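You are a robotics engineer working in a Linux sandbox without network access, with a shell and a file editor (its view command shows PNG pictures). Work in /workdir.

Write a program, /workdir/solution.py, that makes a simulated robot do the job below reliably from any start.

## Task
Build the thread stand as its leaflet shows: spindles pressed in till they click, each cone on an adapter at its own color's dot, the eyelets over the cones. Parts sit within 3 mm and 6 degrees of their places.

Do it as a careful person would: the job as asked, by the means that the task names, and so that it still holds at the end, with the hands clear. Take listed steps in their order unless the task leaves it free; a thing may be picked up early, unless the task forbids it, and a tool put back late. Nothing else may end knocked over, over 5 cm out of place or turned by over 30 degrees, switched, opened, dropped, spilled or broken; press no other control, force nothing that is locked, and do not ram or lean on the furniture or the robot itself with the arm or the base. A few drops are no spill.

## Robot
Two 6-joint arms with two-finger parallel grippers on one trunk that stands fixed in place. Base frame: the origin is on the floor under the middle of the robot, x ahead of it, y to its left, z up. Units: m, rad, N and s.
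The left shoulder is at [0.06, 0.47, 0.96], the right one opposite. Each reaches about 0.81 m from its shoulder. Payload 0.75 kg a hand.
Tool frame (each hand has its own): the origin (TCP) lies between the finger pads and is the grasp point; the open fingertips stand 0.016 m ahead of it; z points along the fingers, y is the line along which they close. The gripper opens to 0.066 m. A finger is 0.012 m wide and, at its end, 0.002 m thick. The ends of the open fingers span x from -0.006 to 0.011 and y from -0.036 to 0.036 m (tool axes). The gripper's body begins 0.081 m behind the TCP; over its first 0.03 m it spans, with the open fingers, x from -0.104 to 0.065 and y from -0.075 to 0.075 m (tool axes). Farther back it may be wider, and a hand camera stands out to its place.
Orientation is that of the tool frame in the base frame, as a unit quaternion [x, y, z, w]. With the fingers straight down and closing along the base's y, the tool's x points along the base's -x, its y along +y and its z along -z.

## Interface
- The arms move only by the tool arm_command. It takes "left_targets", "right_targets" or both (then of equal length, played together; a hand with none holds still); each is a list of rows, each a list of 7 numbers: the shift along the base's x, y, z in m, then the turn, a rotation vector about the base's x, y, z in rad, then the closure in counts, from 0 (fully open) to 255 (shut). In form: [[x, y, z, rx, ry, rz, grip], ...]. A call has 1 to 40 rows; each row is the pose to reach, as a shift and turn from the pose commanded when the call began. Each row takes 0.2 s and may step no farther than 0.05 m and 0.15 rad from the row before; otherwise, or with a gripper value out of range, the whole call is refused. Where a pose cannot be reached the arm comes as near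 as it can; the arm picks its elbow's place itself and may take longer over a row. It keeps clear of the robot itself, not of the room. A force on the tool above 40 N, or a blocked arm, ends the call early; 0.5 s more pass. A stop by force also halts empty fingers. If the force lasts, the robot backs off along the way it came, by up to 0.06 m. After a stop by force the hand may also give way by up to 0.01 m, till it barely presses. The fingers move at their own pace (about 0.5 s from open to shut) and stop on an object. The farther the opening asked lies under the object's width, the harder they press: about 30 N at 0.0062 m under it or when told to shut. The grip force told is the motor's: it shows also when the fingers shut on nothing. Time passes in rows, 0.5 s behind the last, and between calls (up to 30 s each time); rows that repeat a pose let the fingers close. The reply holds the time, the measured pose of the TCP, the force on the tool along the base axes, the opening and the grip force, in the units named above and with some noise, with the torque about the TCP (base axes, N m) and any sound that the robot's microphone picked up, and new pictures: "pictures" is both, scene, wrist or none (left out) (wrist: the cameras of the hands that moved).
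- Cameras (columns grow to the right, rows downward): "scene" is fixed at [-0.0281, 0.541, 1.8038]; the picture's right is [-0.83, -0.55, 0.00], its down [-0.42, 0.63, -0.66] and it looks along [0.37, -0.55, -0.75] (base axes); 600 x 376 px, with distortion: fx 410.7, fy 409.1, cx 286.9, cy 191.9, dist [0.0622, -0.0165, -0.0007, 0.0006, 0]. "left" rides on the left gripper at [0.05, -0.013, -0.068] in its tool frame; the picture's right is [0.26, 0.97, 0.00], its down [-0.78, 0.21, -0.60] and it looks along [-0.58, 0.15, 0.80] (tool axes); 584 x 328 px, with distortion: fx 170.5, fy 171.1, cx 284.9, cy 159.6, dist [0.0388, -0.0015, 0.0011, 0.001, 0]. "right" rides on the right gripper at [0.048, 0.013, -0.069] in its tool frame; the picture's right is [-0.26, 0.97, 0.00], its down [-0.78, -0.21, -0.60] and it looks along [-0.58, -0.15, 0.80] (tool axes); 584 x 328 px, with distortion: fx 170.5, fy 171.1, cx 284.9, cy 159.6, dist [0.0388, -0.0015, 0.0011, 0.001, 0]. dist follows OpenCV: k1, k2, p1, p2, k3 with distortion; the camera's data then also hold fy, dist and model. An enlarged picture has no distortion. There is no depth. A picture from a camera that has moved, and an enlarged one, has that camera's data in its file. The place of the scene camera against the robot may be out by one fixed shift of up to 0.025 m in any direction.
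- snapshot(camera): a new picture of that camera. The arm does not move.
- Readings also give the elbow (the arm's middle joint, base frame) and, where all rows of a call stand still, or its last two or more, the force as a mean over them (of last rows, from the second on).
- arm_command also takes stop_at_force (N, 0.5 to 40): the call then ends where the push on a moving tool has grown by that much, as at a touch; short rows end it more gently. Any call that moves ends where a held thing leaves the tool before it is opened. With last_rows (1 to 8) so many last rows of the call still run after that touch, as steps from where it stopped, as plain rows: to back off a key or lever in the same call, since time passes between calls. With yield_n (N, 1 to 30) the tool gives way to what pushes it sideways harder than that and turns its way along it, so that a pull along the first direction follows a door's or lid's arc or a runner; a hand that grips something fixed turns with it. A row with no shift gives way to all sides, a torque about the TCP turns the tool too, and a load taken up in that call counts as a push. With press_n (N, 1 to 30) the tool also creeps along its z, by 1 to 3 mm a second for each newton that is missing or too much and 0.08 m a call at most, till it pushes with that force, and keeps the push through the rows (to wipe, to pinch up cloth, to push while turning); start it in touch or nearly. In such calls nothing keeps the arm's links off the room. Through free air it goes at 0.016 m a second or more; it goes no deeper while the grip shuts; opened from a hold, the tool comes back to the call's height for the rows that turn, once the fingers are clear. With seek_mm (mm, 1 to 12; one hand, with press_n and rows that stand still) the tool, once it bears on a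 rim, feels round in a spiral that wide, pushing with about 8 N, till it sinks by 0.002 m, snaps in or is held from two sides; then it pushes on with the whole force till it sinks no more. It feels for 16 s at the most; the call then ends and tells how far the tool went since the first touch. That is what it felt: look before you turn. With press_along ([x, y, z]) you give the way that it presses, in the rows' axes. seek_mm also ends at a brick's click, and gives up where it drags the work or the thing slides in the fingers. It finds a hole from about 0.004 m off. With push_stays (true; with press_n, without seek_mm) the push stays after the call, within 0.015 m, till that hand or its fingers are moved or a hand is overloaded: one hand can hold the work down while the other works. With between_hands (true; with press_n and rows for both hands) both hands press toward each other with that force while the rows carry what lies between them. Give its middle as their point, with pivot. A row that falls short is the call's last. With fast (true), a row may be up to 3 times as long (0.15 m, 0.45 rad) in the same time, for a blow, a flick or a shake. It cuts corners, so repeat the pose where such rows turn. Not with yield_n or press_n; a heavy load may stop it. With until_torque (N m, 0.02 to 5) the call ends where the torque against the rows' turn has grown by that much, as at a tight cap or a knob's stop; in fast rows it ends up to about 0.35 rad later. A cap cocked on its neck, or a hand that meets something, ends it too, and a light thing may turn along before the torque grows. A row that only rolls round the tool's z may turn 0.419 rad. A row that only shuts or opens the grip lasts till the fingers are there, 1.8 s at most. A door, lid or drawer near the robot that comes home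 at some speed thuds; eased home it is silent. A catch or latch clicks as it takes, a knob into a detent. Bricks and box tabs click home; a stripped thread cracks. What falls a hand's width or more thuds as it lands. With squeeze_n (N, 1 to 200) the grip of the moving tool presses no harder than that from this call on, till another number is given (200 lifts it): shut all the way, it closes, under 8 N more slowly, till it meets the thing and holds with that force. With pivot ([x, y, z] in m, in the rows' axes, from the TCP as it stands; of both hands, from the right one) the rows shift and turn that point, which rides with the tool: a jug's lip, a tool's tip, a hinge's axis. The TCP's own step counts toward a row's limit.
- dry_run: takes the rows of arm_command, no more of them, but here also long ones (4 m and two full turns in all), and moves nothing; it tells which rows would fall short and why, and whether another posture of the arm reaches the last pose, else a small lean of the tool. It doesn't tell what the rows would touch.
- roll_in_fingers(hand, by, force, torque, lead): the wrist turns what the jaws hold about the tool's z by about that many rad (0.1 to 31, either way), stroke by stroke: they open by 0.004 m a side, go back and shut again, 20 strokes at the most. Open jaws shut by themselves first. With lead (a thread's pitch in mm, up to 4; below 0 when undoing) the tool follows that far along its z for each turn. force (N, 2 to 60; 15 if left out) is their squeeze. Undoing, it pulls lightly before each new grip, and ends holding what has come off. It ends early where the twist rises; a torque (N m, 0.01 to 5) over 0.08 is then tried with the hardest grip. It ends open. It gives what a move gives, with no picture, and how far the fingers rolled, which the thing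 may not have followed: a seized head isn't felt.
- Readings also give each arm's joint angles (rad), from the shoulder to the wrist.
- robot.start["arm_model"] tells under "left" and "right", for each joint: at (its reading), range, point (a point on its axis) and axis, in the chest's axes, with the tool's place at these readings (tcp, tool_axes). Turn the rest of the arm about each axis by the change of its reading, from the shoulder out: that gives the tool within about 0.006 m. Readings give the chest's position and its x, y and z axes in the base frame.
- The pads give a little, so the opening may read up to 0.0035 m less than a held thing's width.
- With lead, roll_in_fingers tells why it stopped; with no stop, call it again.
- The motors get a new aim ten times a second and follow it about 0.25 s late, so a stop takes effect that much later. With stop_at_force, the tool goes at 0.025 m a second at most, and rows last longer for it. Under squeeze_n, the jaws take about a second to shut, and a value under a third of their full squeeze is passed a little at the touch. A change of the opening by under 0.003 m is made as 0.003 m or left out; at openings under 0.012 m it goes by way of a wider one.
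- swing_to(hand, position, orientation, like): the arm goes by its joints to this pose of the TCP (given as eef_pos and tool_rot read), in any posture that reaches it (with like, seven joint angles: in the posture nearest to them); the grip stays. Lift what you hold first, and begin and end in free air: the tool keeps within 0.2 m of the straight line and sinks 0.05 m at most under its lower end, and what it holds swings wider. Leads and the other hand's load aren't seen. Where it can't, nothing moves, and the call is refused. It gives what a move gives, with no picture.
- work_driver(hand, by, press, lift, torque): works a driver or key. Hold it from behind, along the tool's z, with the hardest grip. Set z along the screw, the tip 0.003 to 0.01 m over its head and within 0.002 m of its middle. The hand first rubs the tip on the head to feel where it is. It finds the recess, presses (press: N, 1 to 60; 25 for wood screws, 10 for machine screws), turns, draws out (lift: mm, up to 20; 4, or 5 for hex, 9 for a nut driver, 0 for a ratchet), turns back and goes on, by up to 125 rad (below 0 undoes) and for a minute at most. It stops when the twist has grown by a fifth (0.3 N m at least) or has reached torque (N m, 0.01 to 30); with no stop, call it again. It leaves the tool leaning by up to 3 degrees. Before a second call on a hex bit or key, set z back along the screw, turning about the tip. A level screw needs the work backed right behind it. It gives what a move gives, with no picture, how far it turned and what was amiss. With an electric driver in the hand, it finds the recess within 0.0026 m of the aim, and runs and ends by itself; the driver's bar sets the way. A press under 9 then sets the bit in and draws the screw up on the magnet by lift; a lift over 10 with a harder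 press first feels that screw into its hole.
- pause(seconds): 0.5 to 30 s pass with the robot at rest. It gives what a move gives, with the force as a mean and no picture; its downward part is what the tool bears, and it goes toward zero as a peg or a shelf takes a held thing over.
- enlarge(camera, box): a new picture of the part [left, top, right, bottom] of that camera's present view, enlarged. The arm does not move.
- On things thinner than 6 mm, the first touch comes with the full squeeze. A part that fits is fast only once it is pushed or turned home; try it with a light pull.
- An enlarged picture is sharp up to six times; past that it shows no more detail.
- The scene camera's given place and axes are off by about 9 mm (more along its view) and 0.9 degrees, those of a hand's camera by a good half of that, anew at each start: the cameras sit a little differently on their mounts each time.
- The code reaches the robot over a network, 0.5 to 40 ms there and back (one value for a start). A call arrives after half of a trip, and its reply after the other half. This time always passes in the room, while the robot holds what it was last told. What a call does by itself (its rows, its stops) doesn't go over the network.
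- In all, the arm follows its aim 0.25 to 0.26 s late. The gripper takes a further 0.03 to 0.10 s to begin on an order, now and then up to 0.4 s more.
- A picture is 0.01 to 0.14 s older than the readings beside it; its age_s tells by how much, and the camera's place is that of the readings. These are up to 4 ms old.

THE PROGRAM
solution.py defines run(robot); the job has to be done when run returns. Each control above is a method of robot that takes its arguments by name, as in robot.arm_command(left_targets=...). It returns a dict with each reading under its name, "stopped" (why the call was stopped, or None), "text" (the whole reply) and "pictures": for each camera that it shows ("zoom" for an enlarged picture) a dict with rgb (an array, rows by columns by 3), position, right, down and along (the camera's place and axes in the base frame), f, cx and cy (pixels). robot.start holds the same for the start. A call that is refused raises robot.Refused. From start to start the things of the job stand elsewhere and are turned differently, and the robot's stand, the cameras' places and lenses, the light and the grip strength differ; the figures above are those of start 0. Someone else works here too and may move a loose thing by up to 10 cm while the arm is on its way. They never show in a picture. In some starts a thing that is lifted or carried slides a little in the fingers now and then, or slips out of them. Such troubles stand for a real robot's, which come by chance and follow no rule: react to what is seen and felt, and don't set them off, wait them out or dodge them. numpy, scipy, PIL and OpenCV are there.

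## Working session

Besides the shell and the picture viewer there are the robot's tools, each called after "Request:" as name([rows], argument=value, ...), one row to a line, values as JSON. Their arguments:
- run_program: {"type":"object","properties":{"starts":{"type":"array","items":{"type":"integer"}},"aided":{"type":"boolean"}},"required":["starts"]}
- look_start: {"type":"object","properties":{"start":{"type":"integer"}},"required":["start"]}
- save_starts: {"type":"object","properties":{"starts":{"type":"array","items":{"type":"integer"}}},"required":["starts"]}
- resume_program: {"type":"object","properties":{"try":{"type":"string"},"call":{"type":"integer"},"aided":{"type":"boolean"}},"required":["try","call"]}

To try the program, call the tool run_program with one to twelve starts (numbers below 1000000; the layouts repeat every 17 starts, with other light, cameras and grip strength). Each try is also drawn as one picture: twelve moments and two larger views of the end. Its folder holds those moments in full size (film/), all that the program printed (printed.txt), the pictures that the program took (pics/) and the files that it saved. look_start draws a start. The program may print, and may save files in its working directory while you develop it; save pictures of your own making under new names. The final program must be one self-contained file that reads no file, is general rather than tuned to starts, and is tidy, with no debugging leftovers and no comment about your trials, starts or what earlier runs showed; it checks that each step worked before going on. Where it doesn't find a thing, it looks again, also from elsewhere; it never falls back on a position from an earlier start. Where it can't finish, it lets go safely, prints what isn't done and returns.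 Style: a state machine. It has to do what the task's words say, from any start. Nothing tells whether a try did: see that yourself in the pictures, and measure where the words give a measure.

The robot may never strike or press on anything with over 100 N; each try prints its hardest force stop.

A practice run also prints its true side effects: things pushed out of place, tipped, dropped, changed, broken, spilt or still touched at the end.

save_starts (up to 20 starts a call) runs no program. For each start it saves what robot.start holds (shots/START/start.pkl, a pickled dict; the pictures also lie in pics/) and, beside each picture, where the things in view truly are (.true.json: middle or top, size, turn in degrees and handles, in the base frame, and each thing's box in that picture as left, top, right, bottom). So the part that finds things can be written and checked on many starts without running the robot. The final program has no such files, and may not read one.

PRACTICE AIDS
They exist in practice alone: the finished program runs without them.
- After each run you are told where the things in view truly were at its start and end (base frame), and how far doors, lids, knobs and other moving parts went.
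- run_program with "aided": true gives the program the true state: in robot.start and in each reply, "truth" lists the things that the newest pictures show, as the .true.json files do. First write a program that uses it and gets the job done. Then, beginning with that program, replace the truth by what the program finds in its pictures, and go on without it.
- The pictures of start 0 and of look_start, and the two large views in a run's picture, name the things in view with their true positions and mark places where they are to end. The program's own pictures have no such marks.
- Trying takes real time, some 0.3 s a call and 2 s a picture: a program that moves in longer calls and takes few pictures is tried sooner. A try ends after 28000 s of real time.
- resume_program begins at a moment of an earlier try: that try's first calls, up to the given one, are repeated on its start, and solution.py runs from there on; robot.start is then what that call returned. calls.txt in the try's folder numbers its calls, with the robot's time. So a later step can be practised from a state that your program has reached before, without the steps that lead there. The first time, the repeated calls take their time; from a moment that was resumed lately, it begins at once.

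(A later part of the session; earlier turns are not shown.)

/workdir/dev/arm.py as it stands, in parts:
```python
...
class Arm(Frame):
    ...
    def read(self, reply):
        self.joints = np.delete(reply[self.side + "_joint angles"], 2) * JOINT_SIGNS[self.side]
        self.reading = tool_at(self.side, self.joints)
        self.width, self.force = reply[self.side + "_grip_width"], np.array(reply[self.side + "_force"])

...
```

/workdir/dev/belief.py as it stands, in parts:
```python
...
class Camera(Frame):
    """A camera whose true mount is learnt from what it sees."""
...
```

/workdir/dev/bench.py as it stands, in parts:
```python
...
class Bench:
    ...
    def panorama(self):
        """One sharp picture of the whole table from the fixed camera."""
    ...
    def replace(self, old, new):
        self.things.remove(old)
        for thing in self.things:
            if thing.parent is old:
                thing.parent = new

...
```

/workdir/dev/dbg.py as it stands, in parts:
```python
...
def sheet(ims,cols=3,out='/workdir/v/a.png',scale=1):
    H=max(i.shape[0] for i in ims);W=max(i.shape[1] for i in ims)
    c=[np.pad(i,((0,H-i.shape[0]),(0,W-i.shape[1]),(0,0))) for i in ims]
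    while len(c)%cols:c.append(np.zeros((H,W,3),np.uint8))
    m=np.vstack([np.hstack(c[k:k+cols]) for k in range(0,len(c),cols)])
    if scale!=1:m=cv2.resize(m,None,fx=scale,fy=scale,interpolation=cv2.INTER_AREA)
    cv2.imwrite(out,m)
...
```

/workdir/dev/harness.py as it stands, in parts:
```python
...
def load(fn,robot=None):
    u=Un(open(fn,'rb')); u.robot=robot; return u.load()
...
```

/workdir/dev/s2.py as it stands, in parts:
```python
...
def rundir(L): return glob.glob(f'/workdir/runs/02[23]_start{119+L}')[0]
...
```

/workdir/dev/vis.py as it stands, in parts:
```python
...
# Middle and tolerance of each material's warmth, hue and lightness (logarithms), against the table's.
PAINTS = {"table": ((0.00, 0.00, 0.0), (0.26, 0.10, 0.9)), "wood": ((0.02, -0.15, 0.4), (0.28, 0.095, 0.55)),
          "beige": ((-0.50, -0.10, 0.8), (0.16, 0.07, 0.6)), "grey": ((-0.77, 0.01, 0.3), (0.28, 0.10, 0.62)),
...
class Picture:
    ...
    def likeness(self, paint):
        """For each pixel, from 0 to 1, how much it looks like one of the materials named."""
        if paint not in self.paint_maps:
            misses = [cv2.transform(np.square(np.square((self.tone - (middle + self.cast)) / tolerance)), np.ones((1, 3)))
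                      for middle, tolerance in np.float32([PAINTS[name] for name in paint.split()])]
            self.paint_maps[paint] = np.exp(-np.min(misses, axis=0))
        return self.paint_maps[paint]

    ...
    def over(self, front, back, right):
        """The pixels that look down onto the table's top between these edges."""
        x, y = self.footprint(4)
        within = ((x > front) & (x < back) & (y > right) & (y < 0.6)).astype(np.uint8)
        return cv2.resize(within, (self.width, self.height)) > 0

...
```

```bash
cd /workdir/dev; python - <<'E'
s=open('vis.py').read()
s=s.replace('"wood": ((0.03, -0.17, 0.35), (0.28, 0.09, 0.65))','"wood": ((0.02, -0.15, 0.4), (0.28, 0.095, 0.55))')
open('vis.py','w').write(s)
E
cat > c8.py <<'E'
from s2 import *
ims=[]
for L in map(int,sys.argv[2:]):
    shots=pickle.load(open(rundir(L)+'/shots.pkl','rb')); B=load(glob.glob(rundir(L)+'/st/0000*')[0]); b=B.bench
    it=iter(shots[4:]); Camera.shoot=lambda s,points=None: next(it)[1]
    p=b.panorama(); print(p.cast,b.front,b.back,b.wall,p.rgb.shape)
    im=p.rgb[...,::-1].copy(); im[p.likeness(sys.argv[1])>.5]=(255,0,255); im[~p.over(b.front,b.back,b.wall)]//=2
    ims.append(cv2.resize(im,(800,600)))
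sheet(ims,2)
E
python c8.py wood 0 3
```

```text
[ 0.84 -0.02  3.99] 0.33503987746157987 0.9246437856161067 -0.752224444065478 (998, 1370, 3)
[ 0.8  -0.01  4.03] 0.2993734980417571 0.8204309194847477 -0.6157779833855781 (1003, 1364, 3)
```

View /workdir/v/a.png

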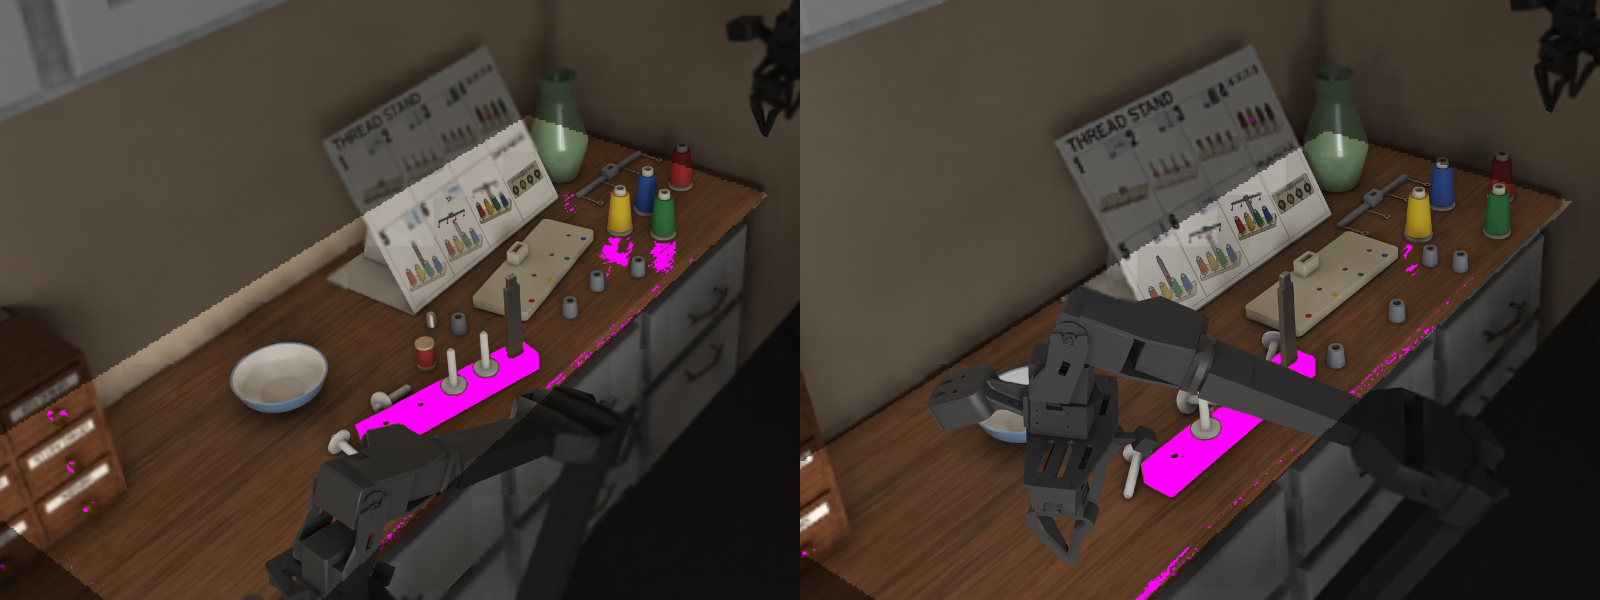

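```bash
cd /workdir; ls; ls dev; wc -l dev/*.py; cat solution.py
```

```text
data
dev
lst.py
mont.py
pics
runs
shots
solution.py
start0
v
__pycache__
arm.py
b1.py
belief.py
bench.py
c1.py
c2.py
c3.py
c4.py
c5.py
c6.py
c7.py
c8.py
dbg.py
g1.py
g2.py
g3.py
g4.py
g5.py
g6.py
g7.py
g8.py
geo.py
harness.py
job.py
k1.py
k2.py
k3.py
kin.py
kin_006_start7.pkl
kin_old.py
kinds.py
m1.py
m2.py
m3.py
m4.py
meas.py
ov.py
p1.py
paper.py
plan.py
s1.py
s2.py
s3.py
shapes.py
t1.py
vis.py
vis_old.py
xl.py
   161 dev/arm.py
    17 dev/b1.py
   138 dev/belief.py
   257 dev/bench.py
    55 dev/c1.py
    19 dev/c2.py
     9 dev/c3.py
    23 dev/c4.py
     8 dev/c5.py
    13 dev/c6.py
     9 dev/c7.py
     9 dev/c8.py
    18 dev/dbg.py
    31 dev/g1.py
    25 dev/g2.py
    11 dev/g3.py
    30 dev/g4.py
    15 dev/g5.py
    24 dev/g6.py
    23 dev/g7.py
     4 dev/g8.py
    79 dev/geo.py
    83 dev/harness.py
   395 dev/job.py
    45 dev/k1.py
    22 dev/k2.py
    33 dev/k3.py
    63 dev/kin.py
    60 dev/kin_old.py
   104 dev/kinds.py
    32 dev/m1.py
    51 dev/m2.py
    61 dev/m3.py
    31 dev/m4.py
    51 dev/meas.py
     9 dev/ov.py
     7 dev/p1.py
    56 dev/paper.py
   324 dev/plan.py
    59 dev/s1.py
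    35 dev/s2.py
    44 dev/s3.py
   256 dev/shapes.py
    13 dev/t1.py
   310 dev/vis.py
   168 dev/vis_old.py
    38 dev/xl.py
  3328 total
import sys; sys.path.insert(0,'/workdir/dev')
import harness,pickle
from harness import *
def run(robot):
    S0=Bench.study; pics=[]
    def study(s,camera,picture):
        S0(s,camera,picture)
    H=Camera.shoot
    def shoot(s,points=None):
        d=H(s,points); pics.append((s.name,d,harness.REC.truth)); return d
    Camera.shoot=shoot
    harness.run(robot,until=lambda b:b.state is State.NEXT_STEP or b.setbacks>1)
    pickle.dump(pics,open('shots.pkl','wb'))
```

```bash
cd /workdir/dev; cat geo.py kin.py shapes.py
```

```text
import numpy as np
import cv2
from scipy.spatial.transform import Rotation

# ---------------------------------------------------------------- geometry

MM = 0.001
DEG = np.pi / 180
EX, EY, EZ = np.eye(3)


def unit(v):
    v = np.asarray(v, float)
    return v / np.maximum(np.linalg.norm(v, axis=-1, keepdims=True), 1e-12)


def rot(vector):
    return cv2.Rodrigues(np.asarray(vector, float))[0]


def rotvec(R):
    return Rotation.from_matrix(R).as_rotvec()


def pose(R=None, p=(0, 0, 0)):
    T = np.eye(4)
    if R is not None:
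        T[:3, :3] = R
    T[:3, 3] = p
    return T


def shift(x=0.0, y=0.0, z=0.0):
    return pose(None, (x, y, z))


def inv(T):
    return pose(T[:3, :3].T, -T[:3, :3].T @ T[:3, 3])


def apply(T, points):
    return np.asarray(points, float) @ T[:3, :3].T + T[:3, 3]


def moved(T, d):
    """T shifted by d[:3] and turned about its own origin by d[3:], both in the outer axes."""
    return pose(rot(d[3:]) @ T[:3, :3], T[:3, 3] + d[:3])


def gap(T, S):
    """The d for which moved(S, d) is T."""
    return np.r_[T[:3, 3] - S[:3, 3], rotvec(T[:3, :3] @ S[:3, :3].T)]


def flat(x, y, z, yaw=0.0):
    return pose(rot(EZ * yaw), (x, y, z))


def yaw_of(T):
    return np.arctan2(T[1, 0], T[0, 0])


def along(axis, p=(0, 0, 0)):
    """A pose at p whose z is the given axis."""
    z = unit(axis)
    x = unit(np.cross(EY if abs(z[1]) < 0.9 else EX, z))
    return pose(np.c_[x, np.cross(z, x), z], p)


def box_corners(low, high):
    return np.array([(x, y, z) for x in (low[0], high[0]) for y in (low[1], high[1]) for z in (low[2], high[2])])


def angle(a, b):
    return np.arccos(np.clip(unit(a) @ unit(b), -1, 1))


def wrap(a):
    return (a + np.pi) % (2 * np.pi) - np.pi
from geo import *

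# ---------------------------------------------------------------- kinematics

UPPER_ARM = np.array([0.0596, 0.0, 0.3])
FOREARM = 0.3
HAND = 0.1997
SHOULDER = {"left": np.array([0.06, 0.47, 0.96]), "right": np.array([0.06, -0.47, 0.96])}
# The joints' ranges, drawn in to keep off a straight elbow and a straight wrist.
JOINT_LOW = np.array([-1.9, -1.3, 0.55, -2.9, 0.22, -2.9])
JOINT_HIGH = np.array([1.9, 1.12, 2.6, 2.9, 2.12, 2.9])


def turn(i, j, a):
    """Rotations by the angles a that take axis i toward axis j."""
    R = np.tile(np.eye(3), np.shape(a) + (1, 1))
    R[..., i, i] = R[..., j, j] = np.cos(a)
    R[..., j, i], R[..., i, j] = np.sin(a), -np.sin(a)
    return R


def chain(side, q):
    """A point on each joint's axis, the axes and the tool's pose at the joint angles q."""
    shoulder = SHOULDER[side]
    waist = turn(0, 1, q[0])
    upper = waist @ turn(2, 0, q[1])
    fore = upper @ turn(2, 0, q[2])
    fork = fore @ turn(0, 1, q[3])
    tool = fork @ turn(2, 0, q[4]) @ turn(0, 1, q[5])
    elbow = shoulder + upper @ UPPER_ARM
    wrist = elbow + fore[:, 2] * FOREARM
    return (np.array([shoulder, shoulder, elbow, wrist, wrist, wrist]),
            np.array([EZ, waist[:, 1], waist[:, 1], fore[:, 2], fork[:, 1], tool[:, 2]]),
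            pose(tool, wrist + tool[:, 2] * HAND))


def tool_at(side, q):
    return chain(side, q)[2]


def jacobian(side, q, point):
    points, axes, _ = chain(side, q)
    return np.c_[np.cross(axes, point - points), axes].T


def joints_for(side, T):
    """Elbow-up joint angles for one tool pose or an array of them; `strain` tells whether they will do."""
    x, y, z = np.moveaxis(T[..., :3, 3] - T[..., :3, 2] * HAND - SHOULDER[side], -1, 0)
    out, upper = np.hypot(x, y), np.linalg.norm(UPPER_ARM)
    crook = np.arctan2(UPPER_ARM[0], UPPER_ARM[2])
    bend = np.arccos(np.clip((out ** 2 + z ** 2 - upper ** 2 - FOREARM ** 2) / (2 * upper * FOREARM), -1, 1))
    lift = np.arctan2(out, z) - np.arctan2(FOREARM * np.sin(bend), upper + FOREARM * np.cos(bend))
    waist = np.arctan2(y, x)
    W = turn(2, 0, -lift - bend) @ turn(0, 1, -waist) @ T[..., :3, :3]
    return np.stack([waist, lift - crook, bend + crook, np.arctan2(W[..., 1, 2], W[..., 0, 2]),
                     np.arccos(np.clip(W[..., 2, 2], -1, 1)), np.arctan2(W[..., 2, 1], -W[..., 2, 0])], -1)


def strain(q):
    """How awkward a posture is: near zero when easy, above one near a limit, infinite beyond it."""
    room = np.minimum(q - JOINT_LOW, JOINT_HIGH - q)
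    cost = (1.5 * np.maximum(1 - room / 0.35, 0) ** 2).sum(-1) + 0.1 * q[..., 3] ** 2 + 0.05 * q[..., 5] ** 2
    return np.where((room > 0).all(-1), cost, np.inf)
from geo import *
from functools import cached_property, lru_cache
from scipy.spatial import ConvexHull

# ---------------------------------------------------------------- shapes


class Shape:
    """A rigid thing as convex solids, sharp edges and round walls. Built in mm, kept in m."""

    def __init__(self, step=1.5, grain=5.0):
        self.step, self.grain = step, grain
        self.solids, self.corners, self.walls, self.painted = [], [], [], slice(None)
        self.points, self.tangents, self.weights = np.zeros((0, 3)), np.zeros((0, 3)), np.zeros(0)

    def solid(self, corners):
        corners = np.asarray(corners, float) * MM
        self.solids.append(np.unique(ConvexHull(corners).equations.round(7), axis=0))
        self.corners.append(corners)
        return self

    def frustum(self, r0, z0, r1, z1, at=(0, 0), wall=True):
        a = np.linspace(0, 2 * np.pi, 20, endpoint=False)
        ring = np.c_[np.cos(a), np.sin(a)]
        self.solid(np.r_[np.c_[ring * r0 + at, z0 + 0 * a], np.c_[ring * r1 + at, z1 + 0 * a]])
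        if wall:
            self.walls.append(np.r_[r0, z0, r1, z1, at] * MM)
        return self

    def box(self, lx, ly, z0, z1, at=(0, 0), corner=0.0):
        x, y, k = lx / 2, ly / 2, corner * 0.6
        return self.solid([(at[0] + sx * (x - dx), at[1] + sy * (y - dy), z) for sx in (-1, 1) for sy in (-1, 1)
                           for dx, dy in {(k, 0), (0, k)} for z in (z0, z1)])

    def edge(self, points, tangents, weight):
        self.points = np.r_[self.points, points * MM]
        self.tangents = np.r_[self.tangents, unit(tangents)]
        self.weights = np.r_[self.weights, np.full(len(points), weight)]
        return self

    def line(self, a, b, weight=1.0, count=None):
        a, b = np.asarray(a, float), np.asarray(b, float)
        n = count or max(2, int(np.linalg.norm(b - a) / self.step))
        t = np.linspace(0, 1, n + 2)[1:-1, None]
        return self.edge(a + t * (b - a), np.tile(b - a, (n, 1)), weight)

    def circle(self, r, z, at=(0, 0), weight=1.0, count=None):
        a = np.linspace(0, 2 * np.pi, count or max(16, int(2 * np.pi * r / self.step)), endpoint=False)
        c, s = np.cos(a), np.sin(a)
        return self.edge(np.c_[at[0] + r * c, at[1] + r * s, z + 0 * a], np.c_[-s, c, 0 * a], weight)

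    def outline(self, lx, ly, z, at=(0, 0), corner=0.0, weight=1.0, count=None):
        x, y = lx / 2, ly / 2
        for s in (-1, 1):
            self.line((at[0] - x + corner, at[1] + s * y, z), (at[0] + x - corner, at[1] + s * y, z), weight, count)
            self.line((at[0] + s * x, at[1] - y + corner, z), (at[0] + s * x, at[1] + y - corner, z), weight, count)
        return self

    def uprights(self, lx, ly, z0, z1, at=(0, 0), weight=1.0):
        for sx in (-1, 1):
            for sy in (-1, 1):
                x, y = at[0] + sx * lx / 2, at[1] + sy * ly / 2
                self.line((x, y, z0), (x, y, z1), weight)
        return self

    @cached_property
    def vertices(self):
        return np.concatenate(self.corners)

    @cached_property
    def bounds(self):
        return self.vertices.min(0), self.vertices.max(0)

    @cached_property
    def ball(self):
        """Middle and radius of a ball round the whole shape."""
        middle = np.mean(self.bounds, axis=0)
        return middle, np.linalg.norm(self.vertices - middle, axis=1).max()

    @cached_property
    def cloud(self):
        """Points spread over the surface, about one grain apart."""
        points = [self.vertices]
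        for corners in self.corners:
            for a, b, c in corners[ConvexHull(corners).simplices]:
                n = int(2 * max(np.linalg.norm(v) for v in (b - a, c - a, c - b)) / (self.grain * MM)) + 1
                u, v = np.mgrid[:n + 1, :n + 1].reshape(2, -1, 1) / n
                points.append((a + u * (b - a) + v * (c - a))[(u + v)[:, 0] < 1.001])
        points = np.concatenate(points)
        return points[np.unique(np.round(points / (self.grain * MM)), axis=0, return_index=True)[1]]

    @cached_property
    def core(self):
        """Some points well inside the shape, where a picture must show its colour."""
        rng = np.random.default_rng(0)
        areas = np.array([ConvexHull(corners).area for corners in self.corners[self.painted]])
        points = []
        for corners, n in zip(self.corners[self.painted], np.round(72 * areas / areas.sum()).astype(int)):
            a, b = rng.choice(corners, (2, n))
            inset = min(0.2, 0.012 / self.ball[1])
            points.append((1 - inset) * (a + rng.random((n, 1)) ** 2 * (b - a)) + inset * corners.mean(0))
        return np.concatenate(points)

    def distance(self, points):
        """How far the points lie outside the shape (never overstated); negative inside."""
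        return np.min([(points @ planes[:, :3].T + planes[:, 3]).max(-1) for planes in self.solids], axis=0)

    def hides(self, eye, points, slack=-0.15 * MM):
        """Which of the points lie behind one of the solids (grown by slack), seen from the eye."""
        hidden = np.zeros(len(points), bool)
        rays = points - eye
        for planes in self.solids:
            outside = planes[:, :3] @ eye + planes[:, 3] - slack
            rate = rays @ planes[:, :3].T
            t = -outside / np.where(np.abs(rate) < 1e-12, 1e-12, rate)
            hidden |= np.where(rate < 0, t, 0).max(1) < np.where(rate >= 0, t, 1).min(1)
        return hidden

    def contour(self, eye):
        """Points, tangents and weights of the edges that show from the eye."""
        points, tangents, weights = [self.points], [self.tangents], [self.weights]
        for r0, z0, r1, z1, x, y in self.walls:
            ex, ey = eye[0] - x, eye[1] - y
            c = (r0 + (r1 - r0) / (z1 - z0) * (eye[2] - z0)) / max(np.hypot(ex, ey), 1e-9)
            if abs(c) >= 1:
                continue
            n = max(2, int(abs(z1 - z0) / MM / self.step))
            t = np.linspace(0, 1, n + 2)[1:-1, None]
            for a in np.arctan2(ey, ex) + np.array([-1, 1]) * np.arccos(c):
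                low = np.array([x + r0 * np.cos(a), y + r0 * np.sin(a), z0])
                high = np.array([x + r1 * np.cos(a), y + r1 * np.sin(a), z1])
                points.append(low + t * (high - low))
                tangents.append(np.tile(unit(high - low), (n, 1)))
                weights.append(np.ones(n))
        points, tangents, weights = map(np.concatenate, (points, tangents, weights))
        shown = ~self.hides(eye, points)
        return points[shown], tangents[shown], weights[shown]


TABLE = 0.909
PLATE_TOP = 0.018
HOLES = [np.array([-0.0139, y, PLATE_TOP]) for y in (0.099, 0.033, -0.033, -0.099)]
DOTS = [np.array([-0.0427, hole[1], 0.0185]) for hole in HOLES]
SOCKET_MOUTH = np.array([0.0342, 0.0, 0.038])
RACK_TOP = 0.028
RACK_HOLES = [np.array([0.0, y, RACK_TOP]) for y in (0.111, 0.053, -0.005, -0.063)]
RACK_SLOT = np.array([0.0, -0.118, 0.006])
PEG, FLANGE, SPINDLE_TOP = 0.011, 0.004, 0.064
ADAPTER_TOP, CONE_TOP = 0.026, 0.082
MAST_SHOULDER, MAST_TOP = 0.140, 0.158
FINGERTIP = np.array([0.0035, 0.0, 0.016])
OPEN = 0.066


def base_shape():
    s = Shape(5.0, 8.0).box(100, 264, 4, 18, corner=8).box(21.5, 38, 18, 38, (34.2, 0), 3)
    s.outline(100, 264, 18, corner=9).outline(100, 264, 4, corner=9, weight=0.4)
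    for hole, dot in zip(HOLES, DOTS):
        s.circle(4.2, 18, hole[:2] / MM, count=20).circle(4.95, 18.5, dot[:2] / MM, count=20)
    return s.outline(21.5, 38, 38, (34.2, 0), 3, 0.6, 8).outline(8.8, 24.9, 38, (34.2, 0), count=8)


def rack_shape():
    s = Shape(4.0, 5.0).box(48, 290, 0, 28, corner=4)
    return s.outline(48, 290, 28, corner=5).outline(48, 290, 0, corner=5, weight=0.4)


def spindle_shape():
    s = Shape(1.5, 3.0).frustum(4, -10, 4, 0).frustum(3, -11, 4, -10, wall=False).frustum(18, 0, 18, 4)
    s.frustum(5.5, 4, 5.5, 61).frustum(5.5, 61, 3.6, 64)
    return s.circle(3, -11, weight=0.4).circle(18, 0).circle(18, 4).circle(3.6, 64, weight=0.6)


def adapter_shape():
    s = Shape(1.5, 3.0).frustum(12.6, 0, 10.4, 26).circle(12.6, 0).circle(10.4, 26)
    return s.circle(5.9, 26).circle(5.9, 0)


def cone_shape():
    s = Shape(2.5, 4.0).frustum(23, 0, 23, 3).frustum(22, 3, 16.1, 70).frustum(16.1, 70, 15, 72, wall=False)
    s.painted = slice(1, 2)
    s.frustum(10.5, 72, 9.6, 82).circle(23, 0).circle(16.1, 70, weight=0.4)
    return s.circle(10.5, 72, weight=0.6).circle(9.6, 82).circle(6.35, 82).circle(13.3, 0)


def mast_shape():
    s = Shape(3.0, 4.0).box(8, 24, 0, 140).box(8, 14, 140, 156.5).box(5, 11, 156.5, 158)
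    s.uprights(8, 24, 2, 140).outline(8, 24, 140, count=6).uprights(8, 14, 140, 156.5)
    return s.outline(5, 11, 158, weight=0.6, count=4).outline(5, 21, 0, count=6)


def bar_shape():
    s = Shape(3.0, 4.0).box(20, 32, 0, 16, corner=2).box(10, 208, 0, 6)
    for z in (0, 16):
        s.outline(19.8, 31.8, z, corner=2, count=8).outline(8.6, 14.8, z, count=6)
    s.outline(9.9, 208, 6.3).outline(9.9, 208, 0.2, weight=0.5)
    for hole in HOLES:
        at = (-48.1, hole[1] / MM)
        s.frustum(6, 2, 6, 4.3, at, wall=False).box(38, 2.6, 2, 4.3, (-24, at[1]))
        s.circle(6, 4.3, at).circle(2.9, 4.3, at, count=10)
        for d in (-1.35, 1.35):
            s.line((-41, at[1] + d, 3.3), (-8, at[1] + d, 3.3), 0.6)
    return s


def turned_shape(step, *profile):
    """A round thing from its (radius, height) pairs."""
    s = Shape(step, 2 * step)
    for low, high in zip(profile, profile[1:]):
        s.frustum(*low, *high)
    return s.circle(*profile[0]).circle(*profile[-1])


def leaflet_shape():
    s = Shape(8.0, 20.0).solid([(x, y, z) for x, z in ((-93, 0), (96, 0), (42, 265)) for y in (-210, 210)])
    for x, z in ((-93, 0), (42, 265)):
        s.line((x, -210, z), (x, 210, z))
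    return s.line((-93, -210, 0), (42, -210, 265)).line((-93, 210, 0), (42, 210, 265))


@lru_cache(maxsize=None)
def finger_shape(tenths):
    """Both fingers in the tool's frame, with the tips so many tenths of a mm apart."""
    s = Shape(1.5, 4.0)
    for side in (-1, 1):
        def corner(near, outer, back):
            return (3.5 + (5 + 0.2 * back if near else -5 - 0.355 * back),
                    side * (tenths / 20 + (1.8 + 0.45 * back if outer else 0.1 * back)), 16 - back)
        root = [(x, side * (tenths / 20 + y), z) for x, z in ((-27, -56), (26, -56), (-17, -81), (17, -81))
                for y in (7, 29)]
        s.solid([corner(near, outer, back) for near in (0, 1) for outer in (0, 1) for back in (0, 52)])
        s.solid([corner(near, outer, 52) for near in (0, 1) for outer in (0, 1)] + root)
        for near, outer, weight in ((0, 0, 1), (0, 1, 1), (1, 1, 1), (1, 0, 0.5)):
            s.line(corner(near, outer, 0), corner(near, outer, 30), weight)
        s.line(corner(0, 0, 0), corner(1, 0, 0), 2.0, 8)
    return s


def fingers(width):
    return finger_shape(int(round(width / MM * 10)))


def palm_shape(side):
    """The rest of the hand: rail, hand camera, motor, the large camera on its stalk, and the wrist."""
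    s = Shape(grain=8.0).box(44, 154, -113, -81).box(50, 24, -94, -68, (43, 13 if side == "right" else -13))
    s.box(70, 40, -150, -108, (-12, 0)).box(40, 20, -140, -118, (-58, 0)).box(60, 60, -225, -150)
    return s.solid([(x, y, z) for x, z in ((-104, -97), (-118, -122), (-78, -143), (-62, -118)) for y in (-27, 27)])


BASE, RACK, SPINDLE, ADAPTER = base_shape(), rack_shape(), spindle_shape(), adapter_shape()
CONE, MAST, BAR = cone_shape(), mast_shape(), bar_shape()
LEAFLET, VASE = leaflet_shape(), turned_shape(5.0, (36, 0), (55, 65), (47, 110), (25, 155), (35, 201))
DISH, SPOOL = turned_shape(5.0, (32, 0), (58, 18), (70, 42)), turned_shape(2.0, (14, 0), (14, 42))
THIMBLE = turned_shape(1.5, (10, 0), (8, 18), (5, 22))
LINK = Shape(grain=15.0).frustum(45, -40, 45, 320)
PALM = {side: palm_shape(side) for side in ("left", "right")}
```

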